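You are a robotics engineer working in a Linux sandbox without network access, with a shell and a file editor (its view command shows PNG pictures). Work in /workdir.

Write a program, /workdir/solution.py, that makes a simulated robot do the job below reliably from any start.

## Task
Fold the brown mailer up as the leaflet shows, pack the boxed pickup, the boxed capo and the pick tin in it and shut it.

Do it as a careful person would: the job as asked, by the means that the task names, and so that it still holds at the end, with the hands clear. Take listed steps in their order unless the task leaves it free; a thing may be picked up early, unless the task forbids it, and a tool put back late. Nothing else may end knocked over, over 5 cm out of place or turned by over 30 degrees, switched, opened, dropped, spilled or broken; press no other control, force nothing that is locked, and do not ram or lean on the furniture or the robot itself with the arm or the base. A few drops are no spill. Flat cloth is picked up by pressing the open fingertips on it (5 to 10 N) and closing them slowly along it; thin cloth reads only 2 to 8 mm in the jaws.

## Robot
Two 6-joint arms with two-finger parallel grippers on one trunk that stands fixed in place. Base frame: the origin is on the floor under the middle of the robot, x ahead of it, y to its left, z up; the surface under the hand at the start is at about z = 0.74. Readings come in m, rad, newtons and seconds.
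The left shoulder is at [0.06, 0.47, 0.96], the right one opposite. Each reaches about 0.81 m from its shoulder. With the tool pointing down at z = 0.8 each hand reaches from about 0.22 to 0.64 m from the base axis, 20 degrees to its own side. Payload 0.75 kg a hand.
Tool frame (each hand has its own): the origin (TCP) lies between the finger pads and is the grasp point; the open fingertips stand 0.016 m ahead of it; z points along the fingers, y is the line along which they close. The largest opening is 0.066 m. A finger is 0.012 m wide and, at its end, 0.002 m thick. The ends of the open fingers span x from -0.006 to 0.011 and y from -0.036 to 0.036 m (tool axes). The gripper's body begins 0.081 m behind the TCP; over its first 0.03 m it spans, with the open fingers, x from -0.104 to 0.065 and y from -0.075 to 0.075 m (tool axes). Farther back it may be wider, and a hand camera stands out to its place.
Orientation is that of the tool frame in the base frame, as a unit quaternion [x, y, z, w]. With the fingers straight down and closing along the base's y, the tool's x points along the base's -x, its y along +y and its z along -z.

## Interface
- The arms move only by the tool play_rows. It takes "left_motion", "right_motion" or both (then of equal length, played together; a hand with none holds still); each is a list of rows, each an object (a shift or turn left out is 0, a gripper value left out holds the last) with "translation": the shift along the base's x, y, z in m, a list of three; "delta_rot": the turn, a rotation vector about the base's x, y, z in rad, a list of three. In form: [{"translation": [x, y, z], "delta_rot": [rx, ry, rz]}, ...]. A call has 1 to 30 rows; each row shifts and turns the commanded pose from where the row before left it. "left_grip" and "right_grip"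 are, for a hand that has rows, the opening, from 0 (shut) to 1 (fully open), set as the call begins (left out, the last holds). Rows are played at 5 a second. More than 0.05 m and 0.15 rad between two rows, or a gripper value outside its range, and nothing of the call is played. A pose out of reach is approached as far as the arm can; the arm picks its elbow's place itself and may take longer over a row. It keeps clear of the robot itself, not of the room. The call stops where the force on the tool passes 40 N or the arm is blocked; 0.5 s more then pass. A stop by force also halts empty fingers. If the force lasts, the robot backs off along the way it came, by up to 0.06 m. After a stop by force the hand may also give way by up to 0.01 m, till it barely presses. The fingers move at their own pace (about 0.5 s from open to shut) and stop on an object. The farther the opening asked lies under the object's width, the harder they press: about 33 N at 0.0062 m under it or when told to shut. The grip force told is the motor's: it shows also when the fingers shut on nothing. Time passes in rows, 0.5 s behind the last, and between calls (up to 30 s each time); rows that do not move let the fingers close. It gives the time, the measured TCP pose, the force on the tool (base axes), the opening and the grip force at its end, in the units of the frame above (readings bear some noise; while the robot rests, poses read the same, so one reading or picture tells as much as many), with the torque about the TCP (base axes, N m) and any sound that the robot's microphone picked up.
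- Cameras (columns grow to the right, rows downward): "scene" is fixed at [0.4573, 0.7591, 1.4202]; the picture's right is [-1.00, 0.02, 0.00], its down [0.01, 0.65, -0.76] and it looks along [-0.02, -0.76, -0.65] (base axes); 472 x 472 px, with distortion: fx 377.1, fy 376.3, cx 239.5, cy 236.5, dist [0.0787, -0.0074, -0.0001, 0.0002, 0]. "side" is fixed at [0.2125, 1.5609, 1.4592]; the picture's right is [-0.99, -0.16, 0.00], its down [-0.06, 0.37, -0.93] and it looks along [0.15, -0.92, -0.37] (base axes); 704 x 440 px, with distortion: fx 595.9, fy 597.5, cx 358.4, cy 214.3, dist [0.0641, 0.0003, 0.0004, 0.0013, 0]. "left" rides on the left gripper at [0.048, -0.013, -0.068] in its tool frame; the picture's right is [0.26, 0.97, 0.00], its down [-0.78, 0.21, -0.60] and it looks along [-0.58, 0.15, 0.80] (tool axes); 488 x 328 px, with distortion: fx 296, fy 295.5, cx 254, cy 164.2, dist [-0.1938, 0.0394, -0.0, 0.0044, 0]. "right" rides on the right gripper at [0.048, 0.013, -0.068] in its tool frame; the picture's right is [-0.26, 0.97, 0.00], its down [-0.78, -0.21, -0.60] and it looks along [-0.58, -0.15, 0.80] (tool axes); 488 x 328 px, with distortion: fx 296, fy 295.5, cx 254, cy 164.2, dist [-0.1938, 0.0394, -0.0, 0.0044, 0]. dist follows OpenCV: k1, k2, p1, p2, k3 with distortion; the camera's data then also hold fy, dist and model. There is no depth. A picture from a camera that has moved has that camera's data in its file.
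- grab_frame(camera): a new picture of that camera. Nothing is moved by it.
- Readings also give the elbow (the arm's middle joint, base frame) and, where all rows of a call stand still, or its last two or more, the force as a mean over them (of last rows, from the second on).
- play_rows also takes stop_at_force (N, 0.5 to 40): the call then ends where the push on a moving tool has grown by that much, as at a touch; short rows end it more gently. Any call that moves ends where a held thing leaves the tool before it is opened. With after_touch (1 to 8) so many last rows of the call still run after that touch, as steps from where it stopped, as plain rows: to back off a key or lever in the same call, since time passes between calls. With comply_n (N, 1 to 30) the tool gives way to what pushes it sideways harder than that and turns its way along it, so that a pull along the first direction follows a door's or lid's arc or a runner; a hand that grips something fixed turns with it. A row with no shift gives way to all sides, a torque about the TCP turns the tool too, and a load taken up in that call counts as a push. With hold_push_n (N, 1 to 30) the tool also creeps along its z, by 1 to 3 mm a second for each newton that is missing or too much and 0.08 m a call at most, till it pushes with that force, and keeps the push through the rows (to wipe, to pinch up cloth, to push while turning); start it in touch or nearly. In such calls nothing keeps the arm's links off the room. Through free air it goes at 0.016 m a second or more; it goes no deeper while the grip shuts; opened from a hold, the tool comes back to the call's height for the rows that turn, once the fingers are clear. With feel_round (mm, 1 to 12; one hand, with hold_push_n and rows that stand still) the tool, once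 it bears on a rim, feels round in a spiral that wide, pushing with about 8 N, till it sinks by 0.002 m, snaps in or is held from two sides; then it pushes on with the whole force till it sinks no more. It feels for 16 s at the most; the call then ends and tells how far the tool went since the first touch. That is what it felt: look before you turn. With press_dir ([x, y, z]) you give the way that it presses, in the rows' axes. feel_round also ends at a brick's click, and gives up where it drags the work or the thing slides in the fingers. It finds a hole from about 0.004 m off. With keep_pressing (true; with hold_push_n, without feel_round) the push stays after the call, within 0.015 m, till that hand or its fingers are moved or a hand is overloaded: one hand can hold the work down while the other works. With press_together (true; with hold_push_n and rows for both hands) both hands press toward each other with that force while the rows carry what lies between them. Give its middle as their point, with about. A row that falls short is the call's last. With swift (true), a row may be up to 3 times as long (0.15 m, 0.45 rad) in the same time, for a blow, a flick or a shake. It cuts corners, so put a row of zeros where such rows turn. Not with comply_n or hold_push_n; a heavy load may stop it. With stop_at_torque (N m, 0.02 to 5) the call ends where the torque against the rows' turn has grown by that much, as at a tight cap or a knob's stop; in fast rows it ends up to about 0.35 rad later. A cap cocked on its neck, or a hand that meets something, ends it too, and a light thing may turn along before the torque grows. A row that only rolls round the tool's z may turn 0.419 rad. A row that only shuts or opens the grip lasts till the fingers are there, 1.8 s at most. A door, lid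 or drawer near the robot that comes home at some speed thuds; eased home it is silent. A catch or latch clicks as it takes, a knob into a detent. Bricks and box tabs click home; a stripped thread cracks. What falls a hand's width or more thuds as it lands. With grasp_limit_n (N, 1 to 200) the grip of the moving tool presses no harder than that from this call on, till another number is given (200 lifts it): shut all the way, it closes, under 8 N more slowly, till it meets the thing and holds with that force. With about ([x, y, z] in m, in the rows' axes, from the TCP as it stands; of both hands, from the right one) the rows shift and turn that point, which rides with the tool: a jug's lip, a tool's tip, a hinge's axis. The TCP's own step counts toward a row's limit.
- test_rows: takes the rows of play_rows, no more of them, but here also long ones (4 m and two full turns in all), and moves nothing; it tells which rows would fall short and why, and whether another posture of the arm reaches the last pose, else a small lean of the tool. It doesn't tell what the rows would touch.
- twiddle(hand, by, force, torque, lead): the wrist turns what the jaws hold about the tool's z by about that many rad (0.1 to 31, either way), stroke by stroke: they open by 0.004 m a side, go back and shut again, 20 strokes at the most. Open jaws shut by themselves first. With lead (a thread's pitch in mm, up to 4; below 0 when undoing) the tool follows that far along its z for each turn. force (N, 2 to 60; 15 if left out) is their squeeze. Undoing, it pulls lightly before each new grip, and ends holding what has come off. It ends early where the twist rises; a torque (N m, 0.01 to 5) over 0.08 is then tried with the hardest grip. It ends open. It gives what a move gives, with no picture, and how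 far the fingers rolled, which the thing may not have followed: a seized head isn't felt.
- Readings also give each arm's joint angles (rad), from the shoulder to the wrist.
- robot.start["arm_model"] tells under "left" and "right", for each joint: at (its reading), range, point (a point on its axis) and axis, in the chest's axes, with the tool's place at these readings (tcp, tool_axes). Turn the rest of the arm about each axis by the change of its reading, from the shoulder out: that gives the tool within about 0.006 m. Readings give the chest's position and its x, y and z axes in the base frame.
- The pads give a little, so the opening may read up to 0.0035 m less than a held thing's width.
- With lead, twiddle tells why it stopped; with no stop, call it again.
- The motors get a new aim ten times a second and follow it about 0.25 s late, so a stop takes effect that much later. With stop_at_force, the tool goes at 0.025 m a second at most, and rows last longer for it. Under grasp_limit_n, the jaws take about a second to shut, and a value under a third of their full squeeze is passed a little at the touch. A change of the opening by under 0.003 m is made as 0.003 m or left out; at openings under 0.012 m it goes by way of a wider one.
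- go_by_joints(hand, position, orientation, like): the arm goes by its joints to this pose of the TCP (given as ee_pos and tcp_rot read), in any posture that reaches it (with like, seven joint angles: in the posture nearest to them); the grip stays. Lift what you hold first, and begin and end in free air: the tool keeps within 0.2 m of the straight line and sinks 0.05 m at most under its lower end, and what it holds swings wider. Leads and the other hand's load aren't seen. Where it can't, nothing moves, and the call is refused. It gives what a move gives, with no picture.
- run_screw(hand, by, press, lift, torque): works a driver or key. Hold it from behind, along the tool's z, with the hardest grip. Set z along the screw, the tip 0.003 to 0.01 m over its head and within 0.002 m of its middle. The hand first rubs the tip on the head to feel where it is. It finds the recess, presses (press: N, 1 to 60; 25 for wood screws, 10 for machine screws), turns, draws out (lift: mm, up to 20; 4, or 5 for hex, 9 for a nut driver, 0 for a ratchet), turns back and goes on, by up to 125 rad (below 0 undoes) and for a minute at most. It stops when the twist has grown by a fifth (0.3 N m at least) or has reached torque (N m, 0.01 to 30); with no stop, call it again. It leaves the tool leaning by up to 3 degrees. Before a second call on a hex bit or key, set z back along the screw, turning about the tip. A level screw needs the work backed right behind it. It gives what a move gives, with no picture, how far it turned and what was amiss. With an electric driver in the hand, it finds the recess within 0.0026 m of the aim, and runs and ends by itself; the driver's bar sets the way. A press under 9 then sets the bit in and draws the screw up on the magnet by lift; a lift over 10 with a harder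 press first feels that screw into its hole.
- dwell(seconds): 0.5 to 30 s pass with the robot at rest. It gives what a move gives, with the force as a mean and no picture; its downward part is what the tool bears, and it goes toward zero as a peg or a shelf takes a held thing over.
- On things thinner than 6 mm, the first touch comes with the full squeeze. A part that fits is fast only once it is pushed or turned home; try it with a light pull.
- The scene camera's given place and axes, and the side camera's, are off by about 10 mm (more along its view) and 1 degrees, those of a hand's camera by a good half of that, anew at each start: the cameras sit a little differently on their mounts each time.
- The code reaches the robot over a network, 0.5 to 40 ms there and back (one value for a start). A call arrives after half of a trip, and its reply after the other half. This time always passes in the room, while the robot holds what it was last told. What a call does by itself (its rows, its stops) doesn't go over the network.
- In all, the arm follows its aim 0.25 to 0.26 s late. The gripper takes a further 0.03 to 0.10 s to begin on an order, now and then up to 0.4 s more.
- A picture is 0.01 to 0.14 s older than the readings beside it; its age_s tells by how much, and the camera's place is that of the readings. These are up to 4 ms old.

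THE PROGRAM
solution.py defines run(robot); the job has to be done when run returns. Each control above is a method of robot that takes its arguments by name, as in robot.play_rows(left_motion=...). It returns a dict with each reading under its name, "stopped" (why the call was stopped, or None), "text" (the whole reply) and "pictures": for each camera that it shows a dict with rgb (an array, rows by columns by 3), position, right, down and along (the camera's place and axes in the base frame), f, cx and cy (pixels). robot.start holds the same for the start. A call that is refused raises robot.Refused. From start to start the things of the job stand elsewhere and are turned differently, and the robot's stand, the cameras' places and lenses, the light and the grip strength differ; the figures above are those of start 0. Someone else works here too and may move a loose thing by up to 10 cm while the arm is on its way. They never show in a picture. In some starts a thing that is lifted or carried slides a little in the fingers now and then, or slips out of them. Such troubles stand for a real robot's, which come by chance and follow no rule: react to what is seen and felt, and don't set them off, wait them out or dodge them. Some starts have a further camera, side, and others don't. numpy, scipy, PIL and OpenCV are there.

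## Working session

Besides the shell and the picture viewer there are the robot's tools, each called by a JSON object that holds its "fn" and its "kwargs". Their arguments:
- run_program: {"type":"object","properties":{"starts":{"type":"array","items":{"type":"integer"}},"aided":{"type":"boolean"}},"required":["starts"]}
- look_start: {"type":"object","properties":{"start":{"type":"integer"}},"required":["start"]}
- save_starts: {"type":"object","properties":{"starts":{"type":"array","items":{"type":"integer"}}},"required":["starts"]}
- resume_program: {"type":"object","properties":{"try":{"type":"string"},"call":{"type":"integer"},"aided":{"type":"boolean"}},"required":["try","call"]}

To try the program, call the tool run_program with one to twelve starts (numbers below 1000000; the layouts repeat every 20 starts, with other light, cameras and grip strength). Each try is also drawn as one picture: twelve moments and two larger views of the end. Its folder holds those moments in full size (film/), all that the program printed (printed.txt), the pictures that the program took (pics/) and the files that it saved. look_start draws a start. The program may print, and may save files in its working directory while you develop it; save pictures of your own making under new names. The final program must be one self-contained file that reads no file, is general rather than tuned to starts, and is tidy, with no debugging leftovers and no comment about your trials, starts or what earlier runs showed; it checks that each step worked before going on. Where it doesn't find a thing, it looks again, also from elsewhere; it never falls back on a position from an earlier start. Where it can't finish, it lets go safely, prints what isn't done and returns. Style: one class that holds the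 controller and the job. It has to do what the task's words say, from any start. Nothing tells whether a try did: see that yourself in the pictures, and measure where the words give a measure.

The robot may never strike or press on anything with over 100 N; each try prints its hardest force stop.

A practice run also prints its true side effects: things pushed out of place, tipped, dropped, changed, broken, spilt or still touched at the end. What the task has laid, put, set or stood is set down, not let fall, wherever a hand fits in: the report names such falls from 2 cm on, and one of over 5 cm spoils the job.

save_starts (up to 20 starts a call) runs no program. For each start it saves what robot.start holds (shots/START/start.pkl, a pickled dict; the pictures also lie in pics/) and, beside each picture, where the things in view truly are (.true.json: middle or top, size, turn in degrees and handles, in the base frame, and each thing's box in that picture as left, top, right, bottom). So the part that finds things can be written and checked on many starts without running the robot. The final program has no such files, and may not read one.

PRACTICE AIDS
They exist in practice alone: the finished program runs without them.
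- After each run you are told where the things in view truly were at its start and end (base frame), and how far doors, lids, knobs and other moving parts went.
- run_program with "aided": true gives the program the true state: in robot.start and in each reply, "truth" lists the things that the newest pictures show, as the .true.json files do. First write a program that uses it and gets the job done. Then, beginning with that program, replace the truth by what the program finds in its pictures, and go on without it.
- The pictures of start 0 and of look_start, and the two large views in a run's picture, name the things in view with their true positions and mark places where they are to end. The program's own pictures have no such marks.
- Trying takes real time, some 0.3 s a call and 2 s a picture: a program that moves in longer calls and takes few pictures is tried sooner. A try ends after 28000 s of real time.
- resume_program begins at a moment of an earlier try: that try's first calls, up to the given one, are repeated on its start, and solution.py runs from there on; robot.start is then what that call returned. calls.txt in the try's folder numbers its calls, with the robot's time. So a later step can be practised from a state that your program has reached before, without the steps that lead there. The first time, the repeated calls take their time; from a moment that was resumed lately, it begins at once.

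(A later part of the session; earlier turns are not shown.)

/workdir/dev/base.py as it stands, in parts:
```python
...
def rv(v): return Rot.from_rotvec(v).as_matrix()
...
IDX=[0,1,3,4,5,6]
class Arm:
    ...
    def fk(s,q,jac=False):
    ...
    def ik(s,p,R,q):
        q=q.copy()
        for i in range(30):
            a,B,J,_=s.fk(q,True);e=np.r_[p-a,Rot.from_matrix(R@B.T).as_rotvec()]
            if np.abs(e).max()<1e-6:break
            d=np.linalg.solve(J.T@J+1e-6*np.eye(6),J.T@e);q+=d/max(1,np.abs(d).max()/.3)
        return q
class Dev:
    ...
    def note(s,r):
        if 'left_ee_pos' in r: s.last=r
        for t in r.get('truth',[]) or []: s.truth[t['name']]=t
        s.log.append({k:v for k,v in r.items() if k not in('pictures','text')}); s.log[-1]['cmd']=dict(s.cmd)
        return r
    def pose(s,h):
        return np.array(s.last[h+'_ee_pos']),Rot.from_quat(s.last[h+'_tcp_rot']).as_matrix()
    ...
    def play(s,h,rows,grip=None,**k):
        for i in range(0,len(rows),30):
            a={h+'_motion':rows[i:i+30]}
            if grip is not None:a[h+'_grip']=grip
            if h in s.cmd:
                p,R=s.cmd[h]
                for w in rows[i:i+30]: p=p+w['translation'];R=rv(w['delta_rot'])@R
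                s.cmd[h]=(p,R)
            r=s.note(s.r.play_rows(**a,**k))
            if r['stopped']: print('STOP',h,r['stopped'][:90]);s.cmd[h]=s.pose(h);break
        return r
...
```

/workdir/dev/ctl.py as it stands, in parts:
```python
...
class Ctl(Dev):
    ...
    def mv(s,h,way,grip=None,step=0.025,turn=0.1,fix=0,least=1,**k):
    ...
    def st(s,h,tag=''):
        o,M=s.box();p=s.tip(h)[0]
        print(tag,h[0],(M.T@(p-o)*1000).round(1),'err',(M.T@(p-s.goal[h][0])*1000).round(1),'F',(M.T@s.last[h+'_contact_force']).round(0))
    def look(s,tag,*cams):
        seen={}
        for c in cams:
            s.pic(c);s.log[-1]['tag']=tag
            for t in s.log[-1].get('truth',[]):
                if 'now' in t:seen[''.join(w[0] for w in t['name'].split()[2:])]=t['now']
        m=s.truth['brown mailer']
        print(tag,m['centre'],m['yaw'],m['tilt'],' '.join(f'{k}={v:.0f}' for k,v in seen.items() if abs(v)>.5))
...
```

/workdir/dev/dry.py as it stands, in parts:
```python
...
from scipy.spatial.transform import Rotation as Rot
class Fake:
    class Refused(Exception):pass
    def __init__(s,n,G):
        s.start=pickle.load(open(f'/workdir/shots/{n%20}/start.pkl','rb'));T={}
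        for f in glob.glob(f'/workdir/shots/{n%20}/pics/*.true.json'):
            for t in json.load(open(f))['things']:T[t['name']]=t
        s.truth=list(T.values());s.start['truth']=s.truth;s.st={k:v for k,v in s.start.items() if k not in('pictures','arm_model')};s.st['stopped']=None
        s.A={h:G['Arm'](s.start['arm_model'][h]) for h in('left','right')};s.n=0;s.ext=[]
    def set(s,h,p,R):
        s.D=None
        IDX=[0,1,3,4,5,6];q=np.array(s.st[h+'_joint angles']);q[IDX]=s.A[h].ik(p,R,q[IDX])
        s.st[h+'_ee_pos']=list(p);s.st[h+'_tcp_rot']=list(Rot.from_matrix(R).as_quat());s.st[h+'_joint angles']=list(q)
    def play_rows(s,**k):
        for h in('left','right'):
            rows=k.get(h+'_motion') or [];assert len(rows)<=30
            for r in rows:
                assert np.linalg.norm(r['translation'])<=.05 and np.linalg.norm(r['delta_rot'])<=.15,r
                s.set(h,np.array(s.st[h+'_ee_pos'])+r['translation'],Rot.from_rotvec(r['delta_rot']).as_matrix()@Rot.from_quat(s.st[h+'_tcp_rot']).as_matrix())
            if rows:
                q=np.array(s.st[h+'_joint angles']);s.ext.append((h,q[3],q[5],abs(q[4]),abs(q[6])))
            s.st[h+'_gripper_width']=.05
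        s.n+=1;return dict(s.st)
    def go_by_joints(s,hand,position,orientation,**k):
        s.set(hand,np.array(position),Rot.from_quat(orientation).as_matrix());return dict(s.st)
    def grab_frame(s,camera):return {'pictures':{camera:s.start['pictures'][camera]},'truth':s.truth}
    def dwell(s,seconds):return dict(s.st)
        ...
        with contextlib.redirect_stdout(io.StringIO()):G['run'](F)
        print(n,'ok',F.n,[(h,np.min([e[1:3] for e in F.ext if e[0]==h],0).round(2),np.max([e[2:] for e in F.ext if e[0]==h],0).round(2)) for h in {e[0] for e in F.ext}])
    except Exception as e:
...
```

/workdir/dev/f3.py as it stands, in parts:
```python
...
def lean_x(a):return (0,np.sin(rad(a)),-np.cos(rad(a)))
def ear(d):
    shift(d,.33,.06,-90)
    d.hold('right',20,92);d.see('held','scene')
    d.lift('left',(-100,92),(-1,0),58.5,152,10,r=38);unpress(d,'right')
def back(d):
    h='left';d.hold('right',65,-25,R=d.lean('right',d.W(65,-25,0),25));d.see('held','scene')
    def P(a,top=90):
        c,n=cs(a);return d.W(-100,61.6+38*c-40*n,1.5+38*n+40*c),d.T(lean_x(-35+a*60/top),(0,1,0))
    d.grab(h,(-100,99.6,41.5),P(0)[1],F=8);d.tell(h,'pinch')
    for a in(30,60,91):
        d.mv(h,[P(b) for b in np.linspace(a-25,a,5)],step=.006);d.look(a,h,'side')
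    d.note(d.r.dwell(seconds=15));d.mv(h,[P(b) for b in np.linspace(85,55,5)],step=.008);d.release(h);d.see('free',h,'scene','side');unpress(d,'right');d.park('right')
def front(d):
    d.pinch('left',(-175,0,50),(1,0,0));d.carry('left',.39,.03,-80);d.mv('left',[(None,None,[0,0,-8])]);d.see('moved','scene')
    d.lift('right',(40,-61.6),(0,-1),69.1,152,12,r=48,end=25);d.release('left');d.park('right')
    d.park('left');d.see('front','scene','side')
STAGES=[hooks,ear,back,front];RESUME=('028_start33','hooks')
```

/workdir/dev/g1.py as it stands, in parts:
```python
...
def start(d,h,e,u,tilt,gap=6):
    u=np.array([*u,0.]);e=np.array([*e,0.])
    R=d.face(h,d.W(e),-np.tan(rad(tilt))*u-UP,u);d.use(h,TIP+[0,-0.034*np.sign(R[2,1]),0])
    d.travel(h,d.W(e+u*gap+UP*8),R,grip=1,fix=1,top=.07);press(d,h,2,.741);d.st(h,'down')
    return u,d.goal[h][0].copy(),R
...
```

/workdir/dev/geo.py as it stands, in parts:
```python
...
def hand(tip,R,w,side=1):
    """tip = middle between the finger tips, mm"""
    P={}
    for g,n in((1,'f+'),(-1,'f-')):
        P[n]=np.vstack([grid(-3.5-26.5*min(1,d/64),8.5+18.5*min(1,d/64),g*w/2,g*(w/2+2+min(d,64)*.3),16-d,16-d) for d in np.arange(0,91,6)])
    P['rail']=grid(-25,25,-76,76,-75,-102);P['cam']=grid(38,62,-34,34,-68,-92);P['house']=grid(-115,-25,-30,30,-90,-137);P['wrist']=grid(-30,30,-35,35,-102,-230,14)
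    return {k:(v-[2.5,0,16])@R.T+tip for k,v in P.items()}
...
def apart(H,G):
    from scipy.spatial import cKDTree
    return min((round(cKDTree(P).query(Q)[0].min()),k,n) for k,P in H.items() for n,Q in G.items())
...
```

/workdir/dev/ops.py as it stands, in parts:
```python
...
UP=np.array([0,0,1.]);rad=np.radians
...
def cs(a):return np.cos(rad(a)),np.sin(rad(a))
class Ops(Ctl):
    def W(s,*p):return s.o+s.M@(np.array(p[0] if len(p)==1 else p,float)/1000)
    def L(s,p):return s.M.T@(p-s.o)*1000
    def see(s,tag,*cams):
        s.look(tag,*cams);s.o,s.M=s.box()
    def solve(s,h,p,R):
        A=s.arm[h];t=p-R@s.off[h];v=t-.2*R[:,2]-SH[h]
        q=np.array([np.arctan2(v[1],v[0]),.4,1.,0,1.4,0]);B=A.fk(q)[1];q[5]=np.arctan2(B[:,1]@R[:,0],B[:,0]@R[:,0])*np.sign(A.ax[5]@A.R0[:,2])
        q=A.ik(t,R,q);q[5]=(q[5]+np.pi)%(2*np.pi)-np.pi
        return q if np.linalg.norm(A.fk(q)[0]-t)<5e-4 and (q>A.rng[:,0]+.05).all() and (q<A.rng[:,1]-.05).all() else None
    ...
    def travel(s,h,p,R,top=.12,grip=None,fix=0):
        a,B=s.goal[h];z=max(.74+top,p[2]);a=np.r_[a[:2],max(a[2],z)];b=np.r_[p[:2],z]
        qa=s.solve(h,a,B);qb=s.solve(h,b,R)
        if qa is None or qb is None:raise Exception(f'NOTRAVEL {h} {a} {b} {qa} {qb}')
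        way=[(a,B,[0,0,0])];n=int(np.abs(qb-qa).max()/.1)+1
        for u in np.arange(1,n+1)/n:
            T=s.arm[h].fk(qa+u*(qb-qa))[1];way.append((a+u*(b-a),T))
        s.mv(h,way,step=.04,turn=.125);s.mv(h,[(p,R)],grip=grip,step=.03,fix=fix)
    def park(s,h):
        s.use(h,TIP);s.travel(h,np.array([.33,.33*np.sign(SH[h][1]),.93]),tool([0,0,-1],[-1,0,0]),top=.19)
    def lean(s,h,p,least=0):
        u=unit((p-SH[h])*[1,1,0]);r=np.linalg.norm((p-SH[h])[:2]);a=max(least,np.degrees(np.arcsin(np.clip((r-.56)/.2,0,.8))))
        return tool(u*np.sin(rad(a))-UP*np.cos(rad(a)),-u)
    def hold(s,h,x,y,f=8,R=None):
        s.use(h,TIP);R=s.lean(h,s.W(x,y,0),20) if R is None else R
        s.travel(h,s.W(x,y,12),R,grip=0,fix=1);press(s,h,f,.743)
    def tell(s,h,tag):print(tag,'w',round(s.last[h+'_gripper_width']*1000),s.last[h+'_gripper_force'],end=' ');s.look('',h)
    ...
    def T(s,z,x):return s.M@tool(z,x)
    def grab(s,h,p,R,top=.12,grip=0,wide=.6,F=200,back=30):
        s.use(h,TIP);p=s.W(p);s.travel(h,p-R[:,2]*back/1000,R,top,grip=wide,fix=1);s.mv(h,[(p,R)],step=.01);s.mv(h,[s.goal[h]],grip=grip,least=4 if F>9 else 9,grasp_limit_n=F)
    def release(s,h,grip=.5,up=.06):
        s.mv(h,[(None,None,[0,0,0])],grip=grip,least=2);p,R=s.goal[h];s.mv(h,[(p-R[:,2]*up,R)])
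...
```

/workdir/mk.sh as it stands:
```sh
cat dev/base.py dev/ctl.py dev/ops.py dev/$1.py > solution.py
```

View /workdir/tmp/a.png

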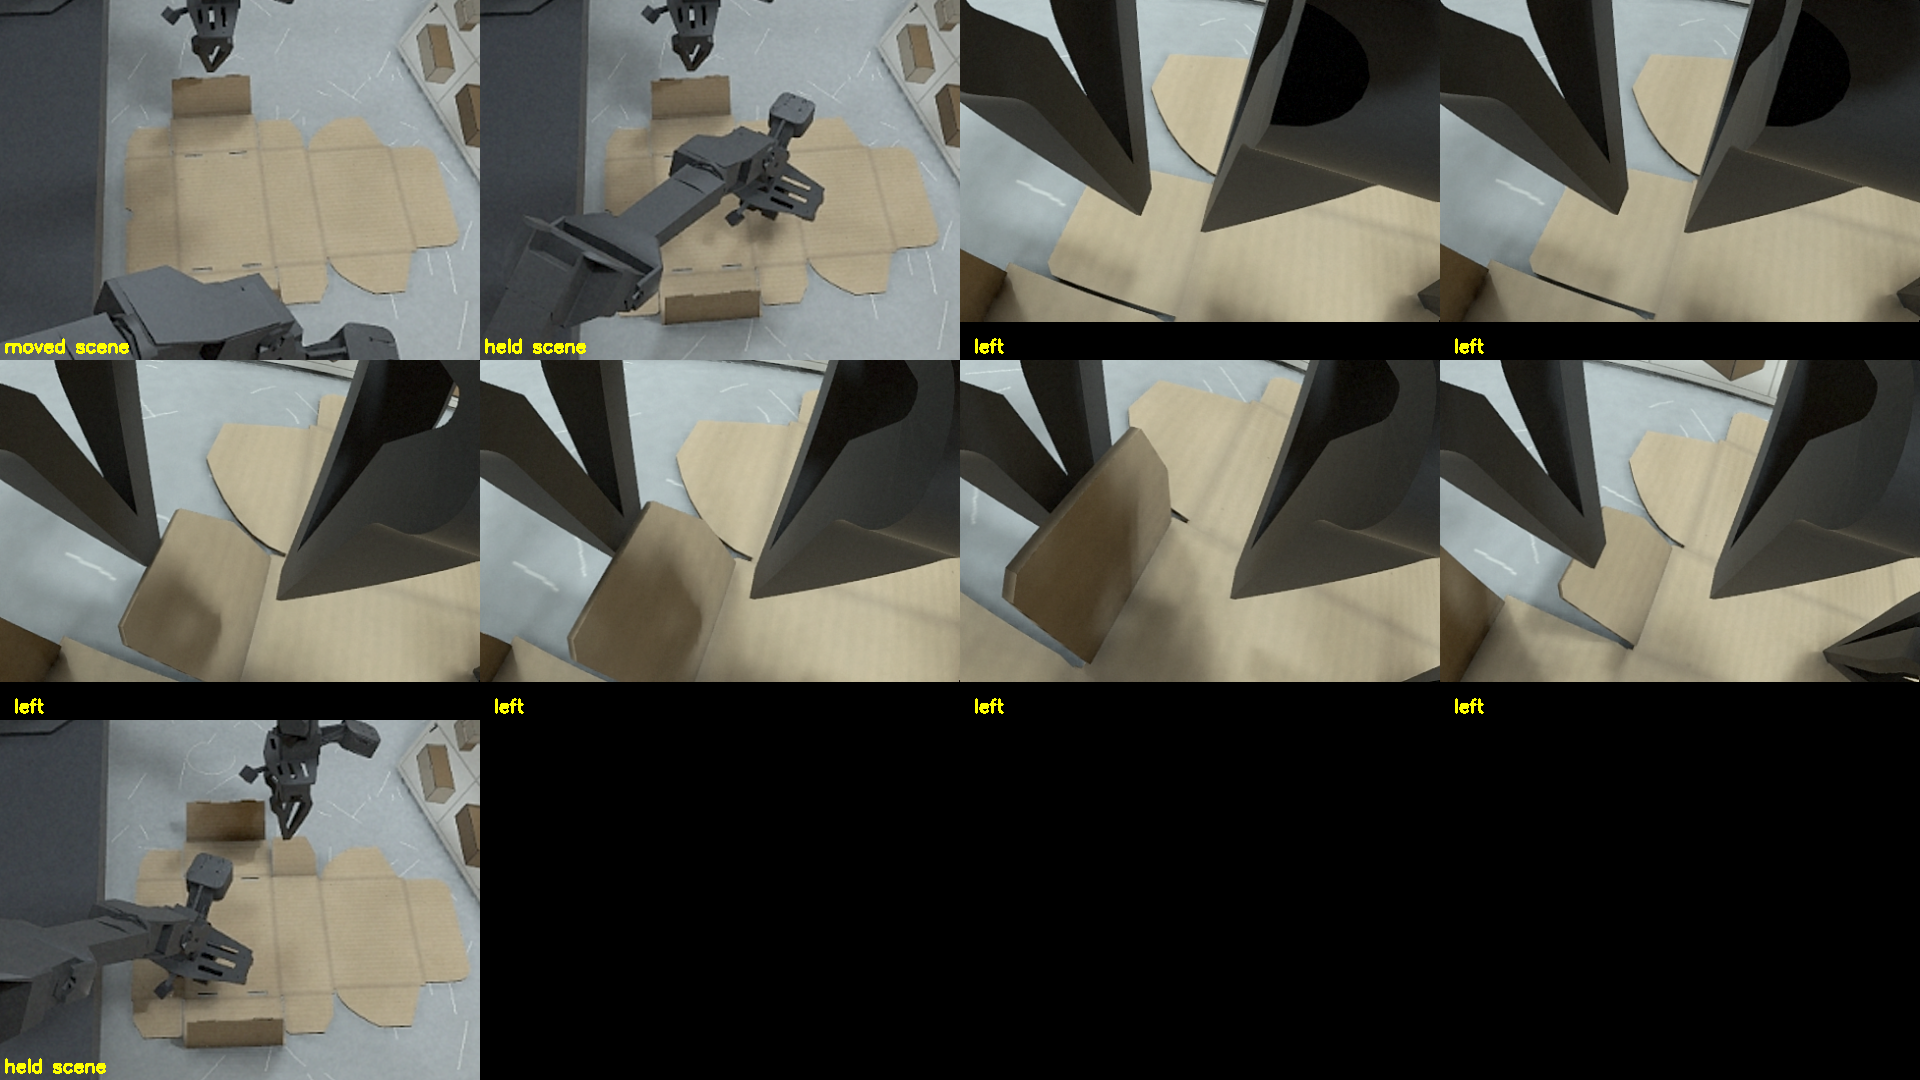

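```bash
cd /workdir && python3 dev/trace.py 030 left 14:36 | cut -c1-110; python3 dev/trace.py 030 left 82:104| cut -c1-110;  python3 dev/trace.py 030 right 86:104| cut -c1-110
```

```text
14 [-149.    92.3   80.7] F [-5.7 -9.4  0.7] e [ -3  -7 -13   5   3  -2] w 32.8 0.0
15 [-163.7   91.8    8.9] F [1.9 1.6 3.7] e [-4 -1  1 -2 -3 -1] w 65.8 0.0
16 [-164.9   91.3    7.5] F [-6.3 -8.7  2.3] e [ -5  -4  -9   4  -4 -10] w 65.8 0.1
17 [-165.3   91.2    0.4] F [ -7.3 -10.   10.5] e [ -2  -1  -4   1 -24  -8] w 66.0 0.3
18 [-166.1   92.4    0.6] F [-11.4 -11.9  11.4] e [ 11   4 -14   1 -14 -15] w 66.0 0.5
19 [-164.5   93.     0.6] F [-9.2 -8.8 11.8] e [ 10   2 -11   8 -15 -26] w 62.8 2.3
20 [-164.5   93.1    0.6] F [-8.7 -9.2 10.9] e [ 10   2 -11   8 -15 -26] w 62.8 2.1
21 [-158.1   94.2    1.5] F [-3.7 -2.   2.1] e [  8 -13  -8   2  -7  -6] w 55.6 1.1
22 [-158.1   94.3    1.5] F [-3.2 -2.7  2.7] e [  8 -13  -7   2  -7  -6] w 55.6 1.4
23 [-158.1   94.3    1.5] F [-4.2 -4.2 -1.3] e [  8 -20  -7   2  -6  -6] w 55.6 2.1
24 [-157.6   94.8    2.3] F [-0.6  0.3 -3.5] e [ 10 -29  -5   3 -10  -5] w 53.0 2.1
25 [-157.5   94.9    2.4] F [-1.1  1.1 -4. ] e [ 10 -29  -4   3 -11  -5] w 53.0 1.4
26 [-157.5   94.9    2.5] F [-1.3  3.1 -4.6] e [ 10 -30  -4   3 -10  -5] w 53.0 1.9
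27 [-157.5   95.     2.6] F [-2.6  0.5 -4.2] e [ 10 -32  -3   3  -9  -5] w 53.0 1.4
28 [-157.5   95.     2.8] F [-1.7  1.  -5.1] e [ 10 -33  -3   3  -8  -5] w 53.0 2.2
29 [-157.5   95.     2.8] F [-0.7  1.4 -6. ] e [ 10 -34  -3   2  -6  -2] w 52.8 0.9
30 [-157.5   95.     3. ] F [-0.6  1.1 -6.2] e [ 10 -35  -3   2  -5  -2] w 52.8 1.6
31 [-157.5   95.1    3.3] F [ 1.4  5.  -8.2] e [ 10 -36  -3   2  -5   0] w 52.8 1.5
32 [-120.9   91.9   42.6] F [ 0.1 -0.  -7. ] e [  5 -34 -12  -4  -2   3] w 18.6 0.1
33 [-120.5   92.5   43.2] F [-1.   1.  -7.6] e [  5 -35  -8  -4  -5   2] w 18.6 0.0
34 pic  liw=4 lwt=80 rwt=80 riw=5
35 [-143.5   92.4   41.9] F [ 1.1  2.4 -4.8] e [  2 -33  -6  -4  -6  -3] w 66.0 0.1
82 [-146.    88.6   41.7] F [-0.7 -1.  -5. ] e [ -4 -27 -14   9  -1 -10] w 66.0 0.0
83 [-165.6   90.5    1.2] F [1.5 2.8 4.6] e [-6 -5  1  3 -6 -5] w 66.0 0.0
84 [-151.    90.7    2.8] F [-4.4 -8.2  3.5] e [ -2  -4 -15   2  -1 -11] w 45.0 0.0
85 [-148.1   92.     3.9] F [-5.2 -5.5  2.8] e [  2  -5 -12   6  -4 -11] w 36.2 0.2
86 [-148.    92.1    4. ] F [-5.1 -6.5  3.9] e [  2  -5 -11   6  -4 -11] w 36.2 0.5
87 [-130.7   91.6   30.7] F [-2.3  0.2 -8. ] e [  2 -34 -13   8  -1  -8] w 36.2 0.1
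88 [-130.2  101.6   38. ] F [-20.2 -12.2   5.2] e [ 58  -4 -14   1  -6   8] w 36.2 0.4
89 pic  lbe=60 liw=4 lwt=80 rwt=80 riw=5
90 [-128.6  101.5   36.2] F [-23.8 -13.2   9.4] e [ 85   1 -15   7  -7   0] w 36.2 0.4
91 [-107.6   97.9   20.4] F [-20.9 -11.2   8.9] e [ 70   2 -19  13  -7 -26] w 36.4 1.0
92 pic  lbe=77 liw=4 lwt=80 rwt=80
93 [-106.8   99.5   20.1] F [-16.3  -5.7   8.4] e [ 71  -2 -13  12  -7 -23] w 36.4 1.3
94 [-127.9   75.4   74.7] F [ 1.2  0.6 -8.3] e [ -6 -35  -7   6  -8  -8] w 36.2 0.0
95 pic  lbe=44 liw=4 lwt=80 rwt=80
96 [-125.7   77.1   80.3] F [-0.4 -1.1 -2.8] e [ -5 -24  -6   5  -7  -4] w 36.2 0.1
97 [-125.6   77.5   80.7] F [-0.4  0.3 -2.6] e [ -5 -24  -4   5  -9  -5] w 36.2 0.0
98 [-125.3   78.5   82.9] F [-2.4 -4.3  1.7] e [ -4 -20  -4   4  -8  -7] w 36.2 0.1
99 [-125.6   78.6   82.8] F [-1.6 -2.5  0. ] e [ -4 -20  -3   6  -9  -9] w 36.2 0.0
100 [-125.6   78.6   82.8] F [-1.7 -3.   0.6] e [ -4 -20  -3   6  -9  -9] w 36.2 0.1
101 [-125.5   78.6   82.8] F [-2.  -3.2  1.1] e [ -4 -20  -3   6  -9  -9] w 36.2 0.1
102 [-125.6   78.6   82.9] F [-1.8 -2.7  0.9] e [ -5 -21  -2   9 -11 -12] w 36.2 0.1
103 pic held lbe=44 rwt=80 riw=5 liw=4 lwt=80
86 [17.2 92.5  6.3] F [-0.2  1.4 14.4] e [ 0 14 14 -3  2  6] w 0.0 24.7
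87 [17.2 92.5  6.3] F [-0.9  0.7 14.3] e [ 0 14 14 -3  2  6] w 0.0 24.0
88 [17.3 92.9  6. ] F [-2.8  3.2 14.8] e [ 13  15  12 -18   1 -56] w 0.0 24.4
89 pic  lbe=60 liw=4 lwt=80 rwt=80 riw=5
90 [17.9 92.7  5.9] F [ 4.6 -0.3 16.6] e [ 27  17  10 -11  -4 -94] w 0.0 25.0
91 [18.1 92.9  6. ] F [ 4.8  1.2 16.3] e [ 25  18   8  -3  -2 -52] w 0.0 25.1
92 pic  lbe=77 liw=4 lwt=80 rwt=80
93 [18.4 93.2  6. ] F [ 6.1 -0.5 16.7] e [ 27  19   5  -5   1 -54] w 0.0 23.6
94 [18.  92.7  6.1] F [ 4.5 -0.5 16.4] e [23 19  5  5  1 -7] w 0.0 24.2
95 pic  lbe=44 liw=4 lwt=80 rwt=80
96 [ 8.3 79.2 26.3] F [ -3.3   1.8 -10.4] e [ -2 -59  -9   1  -8   1] w 0.0 23.5
97 [ 8.5 79.4 26.9] F [ -2.1   1.8 -12.3] e [ -2 -57 -13   2  -5  -2] w 0.0 24.5
98 [17.  75.  33.3] F [-0.2  1.6 -0.3] e [ 133 -560  707    2 -340   -4] w 0.0 0.0
99 [ 52.9 -35.4  23.1] F [-10.6   5.1  -6.9] e [ -2 -13  -1  -9  13   3] w 0.0 0.1
100 [ 53.9 -34.7  23. ] F [ 3.8 -1.8  3.4] e [ -5  16 -18 -21  24  20] w 0.0 0.0
101 [ 55.  -33.5  11.2] F [ 7.7 -4.3  4.2] e [ -2  15 -16 -21  11  21] w 0.0 0.1
102 [ 64.7 -38.3   9.6] F [-10.8   4.8  -8.6] e [ -1 -11  -1 -25  19  28] w 0.0 0.0
103 pic held lbe=44 rwt=80 riw=5 liw=4 lwt=80
```

```bash
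cd /workdir && cat > dev/gap.py <<'E'
import sys,glob,pickle
sys.path.insert(0,'/workdir/dev')
exec(open('/workdir/dev/base.py').read())
import geo
DQ={'left':[.5,.3,-.4,-2.1,.5,.7],'right':[.3,0,-.1,-1.4,1.4,.6]}
run=sorted(glob.glob(f'/workdir/runs/{sys.argv[1]}*'))[0];L=pickle.load(open(run+'/log.pkl','rb'))
A={h:Arm(pickle.load(open('/workdir/shots/13/start.pkl','rb'))['arm_model'][h]) for h in DQ}
for i in eval(sys.argv[2]):
    l=L[i];H=[]
    if 'left_ee_pos' not in l:continue
    for h in DQ:
        p=np.array(l[h+'_ee_pos']);R=Rot.from_quat(l[h+'_tcp_rot']).as_matrix();q=A[h].ik(p,R,np.array(l[h+'_joint angles'])[IDX]);P,Q=A[h].fk(q+np.radians(DQ[h]))
        H.append(geo.hand((P+Q@[.0025,0,.016])*1000,Q,l[h+'_gripper_width']*1000))
    print(i,geo.apart(*H))
E
python3 dev/gap.py 030 '[32,33,86,87,88,90,91,93,94,96,97,98,99]'
```

```text
32 (3, 'rail', 'house')
33 (2, 'rail', 'house')
86 (26, 'rail', 'house')
87 (4, 'rail', 'house')
88 (2, 'rail', 'house')
90 (2, 'rail', 'house')
91 (1, 'rail', 'house')
93 (1, 'rail', 'house')
94 (12, 'rail', 'house')
96 (2, 'rail', 'house')
97 (1, 'rail', 'house')
98 (2, 'rail', 'house')
99 (87, 'rail', 'house')
```

```bash
cd /workdir && python3 - <<'E'
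s=open('dev/dry.py').read()
s=s.replace("class Fake:","sys.path.insert(0,'/workdir/dev');import geo,traceback\nclass Fake:")
s=s.replace("            if rows:\n","""                if np.linalg.norm(np.array(s.st['left_ee_pos'])-s.st['right_ee_pos'])<.33:
                    H=[]
                    for g in('left','right'):
                        p,R=s.A[g].fk(np.array(s.st[g+'_joint angles'])[[0,1,3,4,5,6]]+np.radians(G['DQ33'][g]));H.append(geo.hand((p+R@[.0025,0,.016])*1000,R,36))
                    a=geo.apart(*H);key=tuple(t.name+str(t.lineno) for t in traceback.extract_stack() if 'solution' in t.filename)[1:3]
                    if a[0]<30:s.near[key]=min(s.near.get(key,a),a)
            if rows:
""").replace("s.n=0;s.ext=[]","s.n=0;s.ext=[];s.near={}").replace("print(n,'ok',F.n,","print(n,'ok',F.n,F.near,")
open('dev/dry.py','w').write(s)
s=open('dev/f3.py').read()
s=s.replace("d.hold('right',20,92)","d.hold('right',125,92)").replace("d.hold('right',65,-25,R=d.lean('right',d.W(65,-25,0),25))","d.hold('right',80,-35,R=d.lean('right',d.W(80,-35,0),25))")
open('dev/f3.py','w').write(s)
E
sh mk.sh f3; time python3 dev/dry.py 33
```

```text
33 ok 106 {('front283', 'lift226'): (28, 'rail', 'house'), ('front283', 'lift227'): (27, 'rail', 'house'), ('front283', 'lift228'): (27, 'rail', 'house'), ('front283', 'lift230'): (27, 'rail', 'house')} [('right', array([1.06, 0.22]), array([1.13, 0.47, 0.75])), ('left', array([0.72, 0.5 ]), array([1.9 , 0.93, 2.62]))]
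real	0m4.073s
user	0m4.252s
sys	0m0.024s
```

{"fn": "resume_program", "kwargs": {"try": "028_start33", "call": 96, "aided": true}}

```text
start 33: the program crashed; ended at 410 s after 198 calls; force stops 1, the hardest at 40 N; side effects: order box left inner is still touched; picture: runs/031_start33/film.png
truly, at the start (base frame, m): brown mailer middle [0.318, 0.037, 0.741], turned -68.0 degrees; boxed pickup middle [0.357, -0.29, 0.76], turned -87.0 degrees; brown mailer inside top [0.321, 0.038, 0.743], turned -68.0 degrees; boxed capo middle [0.511, -0.283, 0.758], turned -87.0 degrees; pick tin middle [0.434, -0.286, 0.757], turned -87.0 degrees; brown mailer back wall middle [0.407, 0.073, 0.741], turned to -0.0 degrees (shut 90.0, open 0.0); brown mailer front wall middle [0.229, 0.001, 0.741], turned to 0.0 degrees (shut 90.0, open 0.0); brown mailer right outer wall middle [0.369, -0.091, 0.741], turned to 0.0 degrees (shut 90.0, open 0.0); brown mailer right back ear middle [0.453, -0.046, 0.741], turned to 0.0 degrees (shut 90.0, open 0.0); brown mailer left back ear middle [0.358, 0.19, 0.741], turned to 0.0 degrees (shut 90.0, open 0.0); brown mailer left outer wall middle [0.266, 0.165, 0.741], turned to 0.0 degrees (shut 90.0, open 0.0); brown mailer lid middle [0.495, 0.108, 0.741], turned to -0.0 degrees (shut 90.0, open 0.0); brown mailer right wall top middle [0.383, -0.126, 0.741], turned to 0.0 degrees (shut 90.0, open 0.0); brown mailer right front ear middle [0.277, -0.117, 0.741], turned to -0.0 degrees (shut 90.0, open 0.0); red goods board middle [0.432, -0.287, 0.744], turned -87.0 degrees; brown mailer left front ear middle [0.182, 0.12, 0.741], turned to -0.0 degrees (shut 90.0, open 0.0)
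truly, at the end (base frame, m): brown mailer middle [0.391, 0.042, 0.743], turned -80.0 degrees; boxed pickup middle [0.357, -0.29, 0.76], turned -87.0 degrees; brown mailer inside top [0.395, 0.042, 0.744], turned -80.0 degrees; boxed capo middle [0.511, -0.283, 0.758], turned -87.0 degrees; pick tin middle [0.434, -0.286, 0.757], turned -87.0 degrees; brown mailer left inner wall middle [0.361, 0.211, 0.784], turned to 4.8 degrees (shut 90.0, open 0.0); brown mailer front wall middle [0.296, 0.025, 0.744], turned to -0.7 degrees (shut 90.0, open 0.0); brown mailer left wall top middle [0.36, 0.212, 0.746], turned to 87.0 degrees (shut 90.0, open 0.0); brown mailer left outer wall middle [0.366, 0.178, 0.743], turned to -0.0 degrees (shut 90.0, open 0.0); brown mailer right front ear middle [0.32, -0.1, 0.745], turned to 1.2 degrees (shut 90.0, open 0.0); brown mailer left front ear middle [0.275, 0.151, 0.745], turned to 0.0 degrees (shut 90.0, open 0.0); brown mailer left back ear middle [0.464, 0.155, 0.772], turned to 91.5 degrees (shut 90.0, open 0.0); brown mailer right outer wall middle [0.415, -0.094, 0.743], turned to 0.4 degrees (shut 90.0, open 0.0); brown mailer right wall top middle [0.421, -0.129, 0.747], turned to 76.0 degrees (shut 90.0, open 0.0); brown mailer right inner wall middle [0.423, -0.135, 0.784], turned to 4.6 degrees (shut 90.0, open 0.0); brown mailer back wall middle [0.485, 0.059, 0.745], turned to 7.0 degrees (shut 90.0, open 0.0)
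truly, parts that move: brown mailer back wall turns from 90 (shut) to 0 (open) degrees: -0 at the start, -0 to 26.3 on the way, 7 at the end; brown mailer front wall turns from 90 (shut) to 0 (open) degrees: 0 at the start, -0.8 to 0.2 on the way, -0.7 at the end; brown mailer right outer wall turns from 90 (shut) to 0 (open) degrees: 0 at the start, 0 to 1.4 on the way, 0.4 at the end; brown mailer right back ear turns from 90 (shut) to 0 (open) degrees: 0 at the start, 0 to 0.5 on the way, 0.5 at the end; brown mailer left back ear turns from 90 (shut) to 0 (open) degrees: 0 at the start, 0 to 153.8 on the way, 91.5 at the end; brown mailer left outer wall turns from 90 (shut) to 0 (open) degrees: 0 at the start, 0 to 0.8 on the way, -0 at the end; brown mailer lid turns from 90 (shut) to 0 (open) degrees: -0 at the start, -1.6 to 0.1 on the way, -1.6 at the end; brown mailer right wall top turns from 90 (shut) to 0 (open) degrees: 0 at the start, 0 to 80.5 on the way, 76 at the end
moved [0.331, 0.063, 0.742] -89.0 0 liw=4 lwt=81 riw=5
held [0.331, 0.063, 0.742] -89.0 0 liw=4 rwt=76 riw=5 lwt=80
3.8,0.8/63 -3.5,2.0/53 -4.1,2.7/50 -4.2,3.8/50
45 [ 7.8971 -0.      0.    ] w 21 0.1  [0.332, 0.061, 0.742] -90.0 0 rwt=76 riw=5 liw=4 lwt=80
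6.2,0.5/63 -5.1,2.9/50 -5.1,3.0/50 -24.1,6.1/20
9.0,0.5/66 -5.7,2.7/47 -6.1,1.2/42 -5.8,3.5/42
45 [11.8673 -0.      0.    ] w 38 1.7  [0.333, 0.06, 0.742] -90.0 0 lbe=46 rwt=76 liw=4 riw=5 lwt=80
90 w 36 0.5  [0.333, 0.06, 0.742] -90.0 0 lbe=85 rwt=76 riw=5 liw=4 lwt=80
top w 36 0.0  [0.333, 0.06, 0.742] -90.0 0 lbe=152 rwt=76 riw=5 liw=4 lwt=80
free w 36 0.0  [0.333, 0.06, 0.742] -90.0 0 lbe=92 rwt=76 riw=5 liw=4 lwt=80
CHECK ear 195
held [0.335, 0.064, 0.741] -90.0 0 lbe=92 rwt=76 riw=5 liw=4
pinch w 3 5.7  [0.335, 0.063, 0.741] -90.0 0 lbe=90 rwt=76 riw=5 liw=4
30 [0.327, 0.066, 0.744] -86.0 1 lbe=90 row=1 rfe=1 rwt=76 riw=5 bw=9 liw=4 lwt=80
60 [0.317, 0.069, 0.742] -81.0 0 lbe=94 row=1 rfe=1 rwt=76 riw=5 bw=15 liw=4 lwt=80
91 [0.314, 0.069, 0.741] -80.0 0 lbe=101 row=1 rfe=1 rwt=76 riw=5 bw=25 liw=4 lwt=80
STOP left stopped in row 1 (right hand): the force on the tool passed its limit at 40 N (the reading
free [0.317, 0.068, 0.742] -82.0 0 row=1 rfe=1 rwt=76 lbe=92 riw=5 liw=4 bw=9
CHECK back 228
moved [0.384, 0.035, 0.747] -81.0 5 liw=5 lwt=86 lbe=92 bw=7 riw=5 l=-2
-28.0,15.4/20 -27.9,14.1/20 -29.0,16.5/20 -29.2,20.1/20
-25.6,12.8/18 -27.5,12.8/18 -27.5,16.0/18 -26.0,20.5/21
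-22.9,9.9/20 -24.2,10.1/20 -24.0,10.4/20 -24.3,17.0/20
Traceback (most recent call last):
  File "solution.py", line 263, in run
    f(d);A=d.arm;d.arm=None;d.check(f.__name__);d.arm=A
    ~^^^
  File "solution.py", line 283, in front
    d.lift('right',(40,-61.6),(0,-1),69.1,152,12,r=48,end=25);d.release('left');d.park('right')
    ~~~~~~^^^^^^^^^^^^^^^^^^^^^^^^^^^^^^^^^^^^^^^^^^^^^^^^^^^
  File "solution.py", line 221, in lift
    else:raise Exception('no edge')
         ^^^^^^^^^^^^^^^^^^^^^^^^^^
Exception: no edge
```

```bash
cd /workdir && python3 dev/sheet.py 031 8:20; python3 dev/trace.py 031 left 112:146 | cut -c1-100
```

```text
19
112 pic  lbe=90 rwt=76 riw=5 liw=4
113 [-98.   94.4  51.7] F [ 9.4 14.5 -6.4] e [ 19 -37   0  -1  -2  -2] w 3.0 6.7
114 pic 30 lbe=90 row=1 rfe=1 rwt=76 riw=5 bw=9 liw=4 lwt=80
115 pic 30 lbe=90 row=1 rfe=1 rwt=76 riw=5 bw=9 liw=4 lwt=80
116 [-93.9  90.3  51.6] F [ 7.7 12.1 -6.8] e [ 37 -36   8   1 -14  -9] w 4.0 9.9
117 pic 60 lbe=94 row=1 rfe=1 rwt=76 riw=5 bw=15 liw=4 lwt=80
118 pic 60 lbe=94 row=1 rfe=1 rwt=76 riw=5 bw=15 liw=4 lwt=80
119 [-93.5  82.3  52.6] F [ 4.4 10.7 19.6] e [ 54  21  18  17  -3 -25] w 7.0 10.8
120 pic 91 lbe=101 row=1 rfe=1 rwt=76 riw=5 bw=25 liw=4 lwt=80
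121 pic 91 lbe=101 row=1 rfe=1 rwt=76 riw=5 bw=25 liw=4 lwt=80
122 [-93.   79.5  51.7] F [-0.9  7.4 17.3] e [ 47  20  18  11  -7 -16] w 7.6 9.2
123 [-89.8  85.9  52.6] F [-10.7  -6.4   1.2] e [ 11  -9 -10   7  -6 -15] w 6.0 5.5
124 [-73.3  82.9  52.8] F [ 0.3 -0.2 -0.9] e [  7  -8 -10   5  -2 -10] w 33.2 0.1
125 [-106.2   88.9  117.2] F [ 0.5 -0.1 -7.8] e [  4 -25  -1   0  -2  -5] w 33.2 0.1
126 pic free row=1 rfe=1 rwt=76 lbe=92 riw=5 liw=4 bw=9
127 pic free row=1 rfe=1 rwt=76 lbe=92 riw=5 liw=4 bw=9
128 pic free row=1 rfe=1 rwt=76 lbe=92 riw=5 liw=4 bw=9
129 [-106.1   88.1  117.8] F [ 0.4  0.2 -6.7] e [  4 -23  -1   0   0  -7] w 33.2 0.1
130 [-105.3   88.4  119.5] F [ 2.2  1.9 -5.1] e [  3 -21   2   0  -3  -6] w 33.2 0.0
131 [-105.2   88.4  119.7] F [ 1.5  2.5 -5. ] e [  3 -20   1   2  -1  -7] w 33.2 0.1
132 [-105.    88.5  120. ] F [ 2.3  1.4 -4.7] e [  2 -20   2   2  -2  -7] w 33.2 0.1
133 [-146.7    5.   124.8] F [ 9.   6.5 -2.4] e [ -1 -32  40   9 -51 -10] w 33.2 0.1
134 [-155.     1.5  125.5] F [ 8.2  6.8 -2.2] e [  0 -30  41   4 -52   0] w 33.2 0.0
135 [-152.7    1.1   55.8] F [1.5 1.8 3.8] e [  3  -1  37  -2 -57   3] w 39.2 0.0
136 [-153.5    0.5   54. ] F [1.9 1.3 4.9] e [  5  -3  34  -7 -52   7] w 39.2 0.0
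137 [-171.6    0.8   52.8] F [ 1.8 -0.2  1.2] e [  5  -6  32   0 -53  -5] w 2.6 7.1
138 [-171.1    1.3   53.3] F [-8.8 -8.   2.3] e [ -3  -5  15   0 -45  -2] w 2.4 6.6
139 [-171.1    0.2   48.7] F [ 2.1 -0.1  5.7] e [ -3  -3  35  -4 -47  -3] w 2.6 6.4
140 pic moved liw=5 lwt=86 lbe=92 bw=7 riw=5 l=-2
141 [-171.3   -3.1   47.9] F [ 1.3 -0.4  4.7] e [ -1  -4  33  -4 -47  -1] w 2.6 6.7
142 [-171.5   -3.1   47.7] F [ 1.5 -0.2  4.6] e [ -1  -4  32  -4 -46  -1] w 2.6 6.7
143 [-171.6   -3.2   47.6] F [ 1.2 -0.5  4.7] e [ -1  -4  32  -4 -45  -1] w 2.6 6.1
144 [-171.1   -4.5   47.2] F [ 1.4 -0.1  4.2] e [  0  -5  31  -6 -46  -1] w 2.6 6.9
145 [-170.8   -2.3   47. ] F [0.8 0.1 3.8] e [  1  -5  31  -6 -45   1] w 2.6 6.8
```

View /workdir/tmp/a.png

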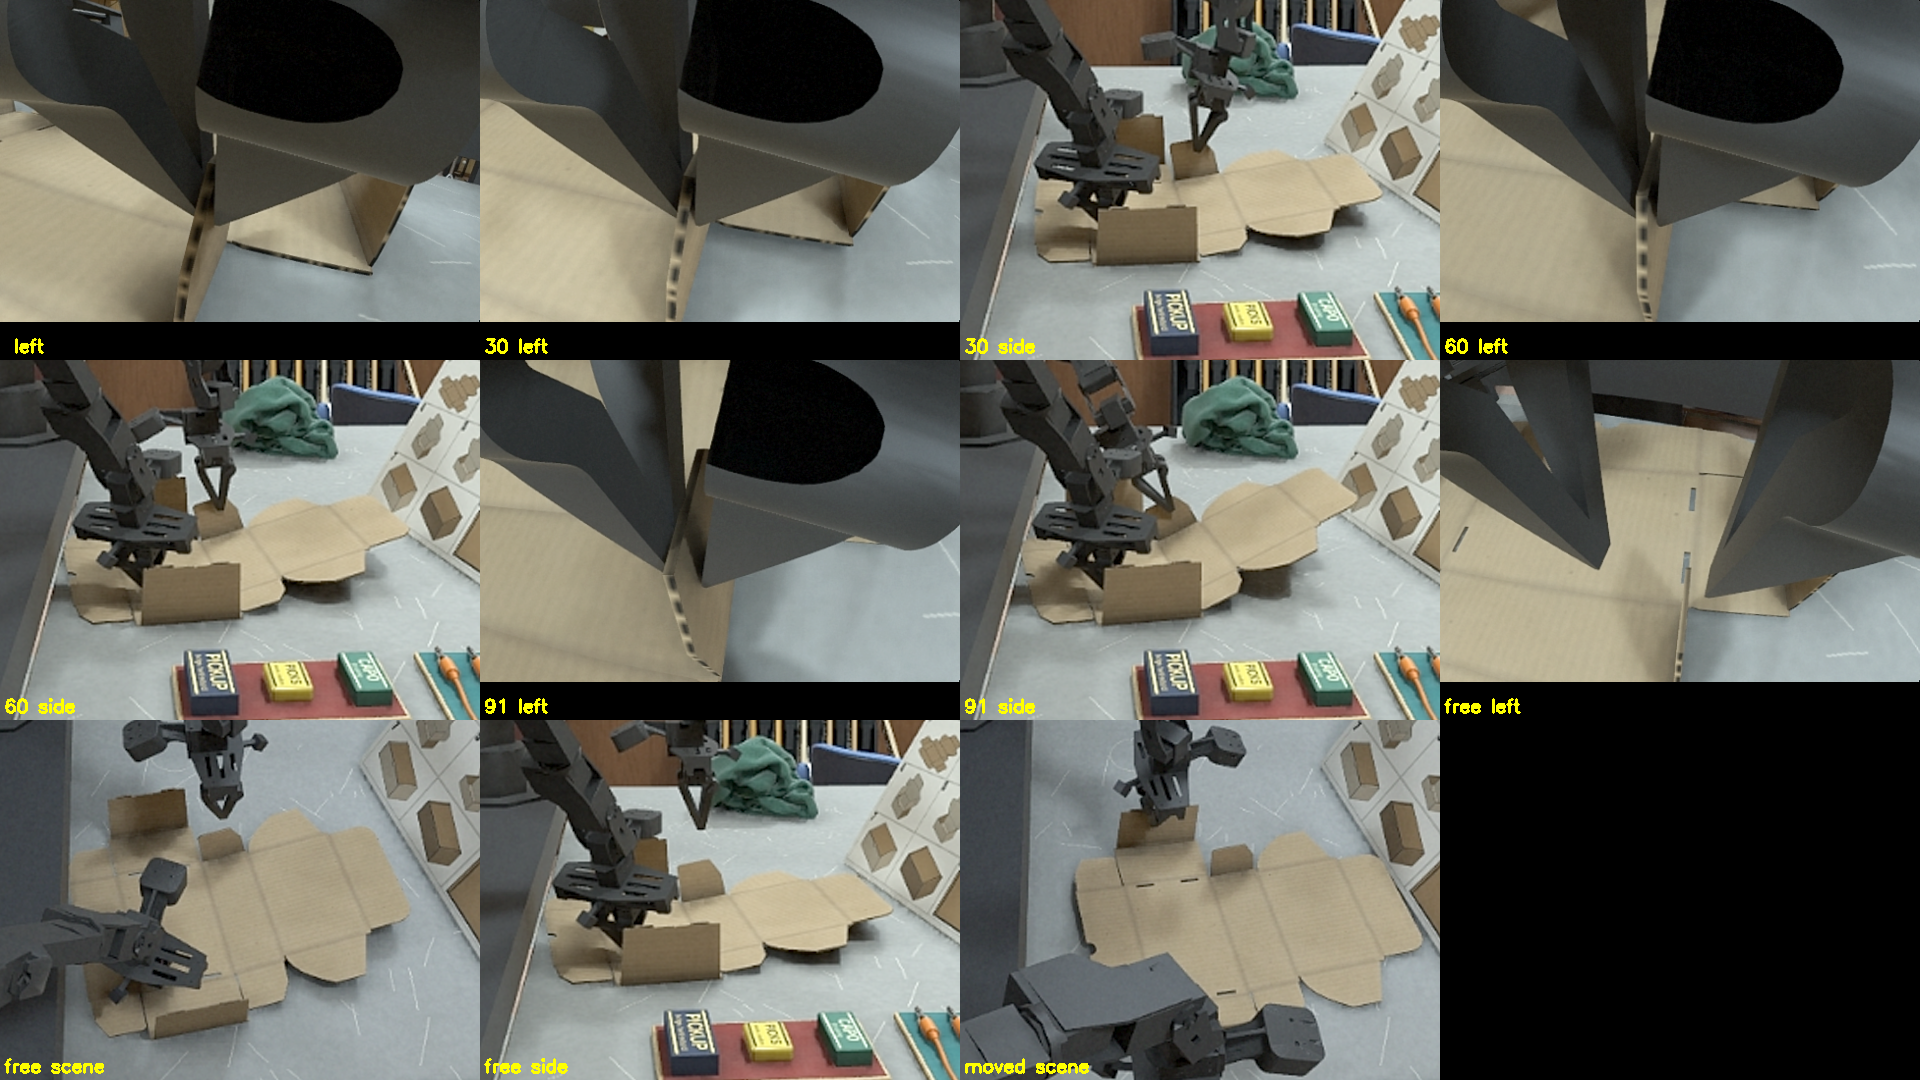

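```bash
cd /workdir && python3 dev/gap.py 031 '[111,113,116,119,122,123,124,125]'; python3 dev/trace.py 031 right 110:126 | grep -v pic| cut -c1-100; python3 - <<'E'
import pickle,numpy as np
L=pickle.load(open('/workdir/runs/031_start33/log.pkl','rb'))
for i in(111,113,116,119,122):print(L[i]['left_joint angles'],L[i]['left_elbow'],L[i]['right_joint angles'],L[i]['right_elbow'],L[i]['stopped'])
m=pickle.load(open('/workdir/shots/13/start.pkl','rb'))['arm_model']['left'];print(m)
E
```

```text
111 (129, 'house', 'house')
113 (97, 'rail', 'house')
116 (73, 'rail', 'house')
119 (46, 'rail', 'house')
122 (45, 'rail', 'house')
123 (70, 'rail', 'house')
124 (68, 'rail', 'house')
125 (85, 'rail', 'house')
110 [ 82.4 -38.2   6.5] F [-6.9  4.6 14.1] e [ 1 15 14  1 23 -2] w 0.0 24.4
111 [ 82.6 -38.2   6.5] F [-6.1  3.9 14.2] e [ 2 15 14 -4 21  3] w 0.0 24.9
113 [ 82.7 -37.6   6.7] F [-5.1  2.  15.4] e [-2 16 13  1 21 -3] w 0.0 24.5
116 [ 82.6 -37.5   6.8] F [-4.4  2.1 15.1] e [ -5  17  13 -12  17   9] w 0.0 25.1
119 [ 82.6 -36.5   6.7] F [-4.7  2.3 15.4] e [-6 17 14 -7 14  4] w 0.0 23.9
122 [ 82.7 -36.7   6.5] F [-4.6  1.4 16.4] e [-6 17 12 -7 15  3] w 0.0 24.3
123 [ 83.3 -35.8   6.9] F [-2.1  0.4 18.9] e [-4 18 12 -8 14  4] w 0.0 24.2
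124 [ 83.3 -35.8   7.1] F [ 1.3 -0.2  0. ] e [-4 19 12 -8 14  4] w 0.0 0.0
125 [ 83.3 -35.8   7.1] F [ 2.5  0.1 -0.2] e [-4 19 12 -8 14  4] w 0.0 0.1
[0.545, 1.094, 0.0, 0.757, 0.349, 1.799, -2.609] [0.3118, 0.3179, 1.0439] [1.08, 0.621, 0.0, 1.805, 0.03, 0.258, -0.014] [0.1649, -0.2727, 1.169] None
[0.623, 0.714, 0.0, 1.367, 0.197, 1.269, -2.567] [0.256, 0.3293, 1.1479] [1.084, 0.62, 0.0, 1.805, 0.03, 0.26, -0.014] [0.164, -0.2729, 1.1699] None
[0.75, 0.492, 0.0, 1.763, -0.054, 0.829, -2.295] [0.2022, 0.3382, 1.1959] [1.089, 0.62, 0.0, 1.806, 0.03, 0.262, -0.014] [0.1632, -0.273, 1.1701] None
[0.929, 0.401, 0.0, 2.037, -0.756, 0.531, -1.497] [0.1629, 0.332, 1.2128] [1.089, 0.62, 0.0, 1.806, 0.03, 0.262, -0.014] [0.1632, -0.273, 1.1701] None
[0.935, 0.403, 0.0, 2.04, -0.752, 0.531, -1.501] [0.162, 0.3307, 1.2129] [1.089, 0.62, 0.0, 1.808, 0.03, 0.262, -0.014] [0.1632, -0.273, 1.1701] None
{'at': [1.0945, 0.55117, 0.00017, 0.76568, 0.0014, 1.84359, 1.08874], 'range': [[-3.05433, 3.05433], [-1.81514, 1.22173], [0.0, 0.0], [0.03491, 3.10669], [-3.05433, 3.05433], [-1.8326, 2.19911], [-3.05433, 3.05433]], 'point': [[0.06, 0.47, -0.0481], [0.06, 0.47, 0.0], [0.06, 0.47, 0.0], [0.1553, 0.2853, 0.2244], [0.2441, 0.1133, 0.2746], [0.2885, 0.0273, 0.2998], [0.2874, 0.0289, 0.195]], 'axis': [[0.0, 0.0, -1.0], [0.8887, 0.4586, 0.0], [0.0, 0.0, 0.0], [0.8887, 0.4586, 0.0], [-0.4439, 0.8602, -0.2512], [0.8888, 0.4583, -0.0013], [0.0098, -0.0161, 0.9998]], 'slides': [False, False, False, False, False, False, False], 'tcp': [0.2866, 0.0305, 0.1], 'tool_axes': [[-0.9999, 0.0052, 0.0091], [0.0053, 0.9999, 0.0161], [-0.009, 0.0161, -0.9998]]}
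```

```bash
cd /workdir && python3 - <<'E'
s=open('dev/base.py').read()
s=s.replace("if r['stopped']: print('STOP',h,r['stopped'][:90]);s.cmd[h]=s.pose(h);break","if r['stopped']: raise Exception('STOP '+h+r['stopped'][:200])")
open('dev/base.py','w').write(s)
s=open('dev/f3.py').read()
a=s.index('def back');b=s.index('def front')
s=s[:a]+'''def back(d):
    h='left';d.park('right');d.see('held','scene')
    def P(a):
        c,n=cs(a);return d.W(-100,61.6+30*c-24*n,1.5+30*n+24*c+min(a,3)),d.T(lean_x(-37+a),(0,-1,0))
    d.grab(h,d.L(P(0)[0]),P(0)[1],back=45);d.tell(h,'pinch')
    for a in(30,60,88):
        d.mv(h,[P(b) for b in np.linspace(a-25,a,5)],step=.006);d.look(a,h,'side');d.st(h)
    d.note(d.r.dwell(seconds=15));d.mv(h,[P(b) for b in np.linspace(85,55,5)],step=.008);d.release(h);d.see('free',h,'scene','side')
'''+s[b:]
s=s.replace("STAGES=[hooks,ear,back,front];RESUME=('028_start33','hooks')","STAGES=[hooks,ear,back];RESUME=('031_start33','ear')")
open('dev/f3.py','w').write(s)
E
sh mk.sh f3; time python3 dev/dry.py 33
```

```text
33 Exception('NOTRAVEL left [0.4253 0.1589 0.86  ] [0.4527 0.16   0.86  ] [0.6082 0.4367 1.6134 0.2609 0.9529 0.4878] None') [(277, "d.grab(h,d.L(P(0)[0]),P(0)[1],back=45);d.tell(h,'pinch')"), (235, 's.use(h,TIP);p=s.W(p);s.travel(h,p-R[:,2]*back/1000,R,top,grip=wide,fix=1);s.mv('), (183, "if qa is None or qb is None:raise Exception(f'NOTRAVEL {h} {a} {b} {qa} {qb}')")]
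real	0m0.464s
user	0m0.594s
sys	0m0.045s
```

```bash
cd /workdir && python3 - <<'E'
s=open('dev/ops.py').read()
s=s.replace("        qa=s.solve(h,a,B);qb=s.solve(h,b,R)\n","""        def high(p,R):
            for u in(0,.3,.6,1):
                T=rv(np.cross(R[:,2],-UP)*u)@R;q=s.solve(h,p,T)
                if q is not None:break
            return q,T
        qa,B=high(a,B);qb,_=high(b,R)
""")
open('dev/ops.py','w').write(s)
E
sh mk.sh f3; time python3 dev/dry.py 33
```

```text
33 Exception('UNREACH left [0.4643 0.16   0.8127] [0.534  1.2245 0.4594 0.3372 2.0108 0.5859]') [(282, "d.grab(h,d.L(P(0)[0]),P(0)[1],back=45);d.tell(h,'pinch')"), (240, 's.use(h,TIP);p=s.W(p);s.travel(h,p-R[:,2]*back/1000,R,top,grip=wide,fix=1);s.mv('), (192, 's.mv(h,way,step=.04,turn=.125);s.mv(h,[(p,R)],grip=grip,step=.03,fix=fix)')]
real	0m0.469s
user	0m0.635s
sys	0m0.028s
```

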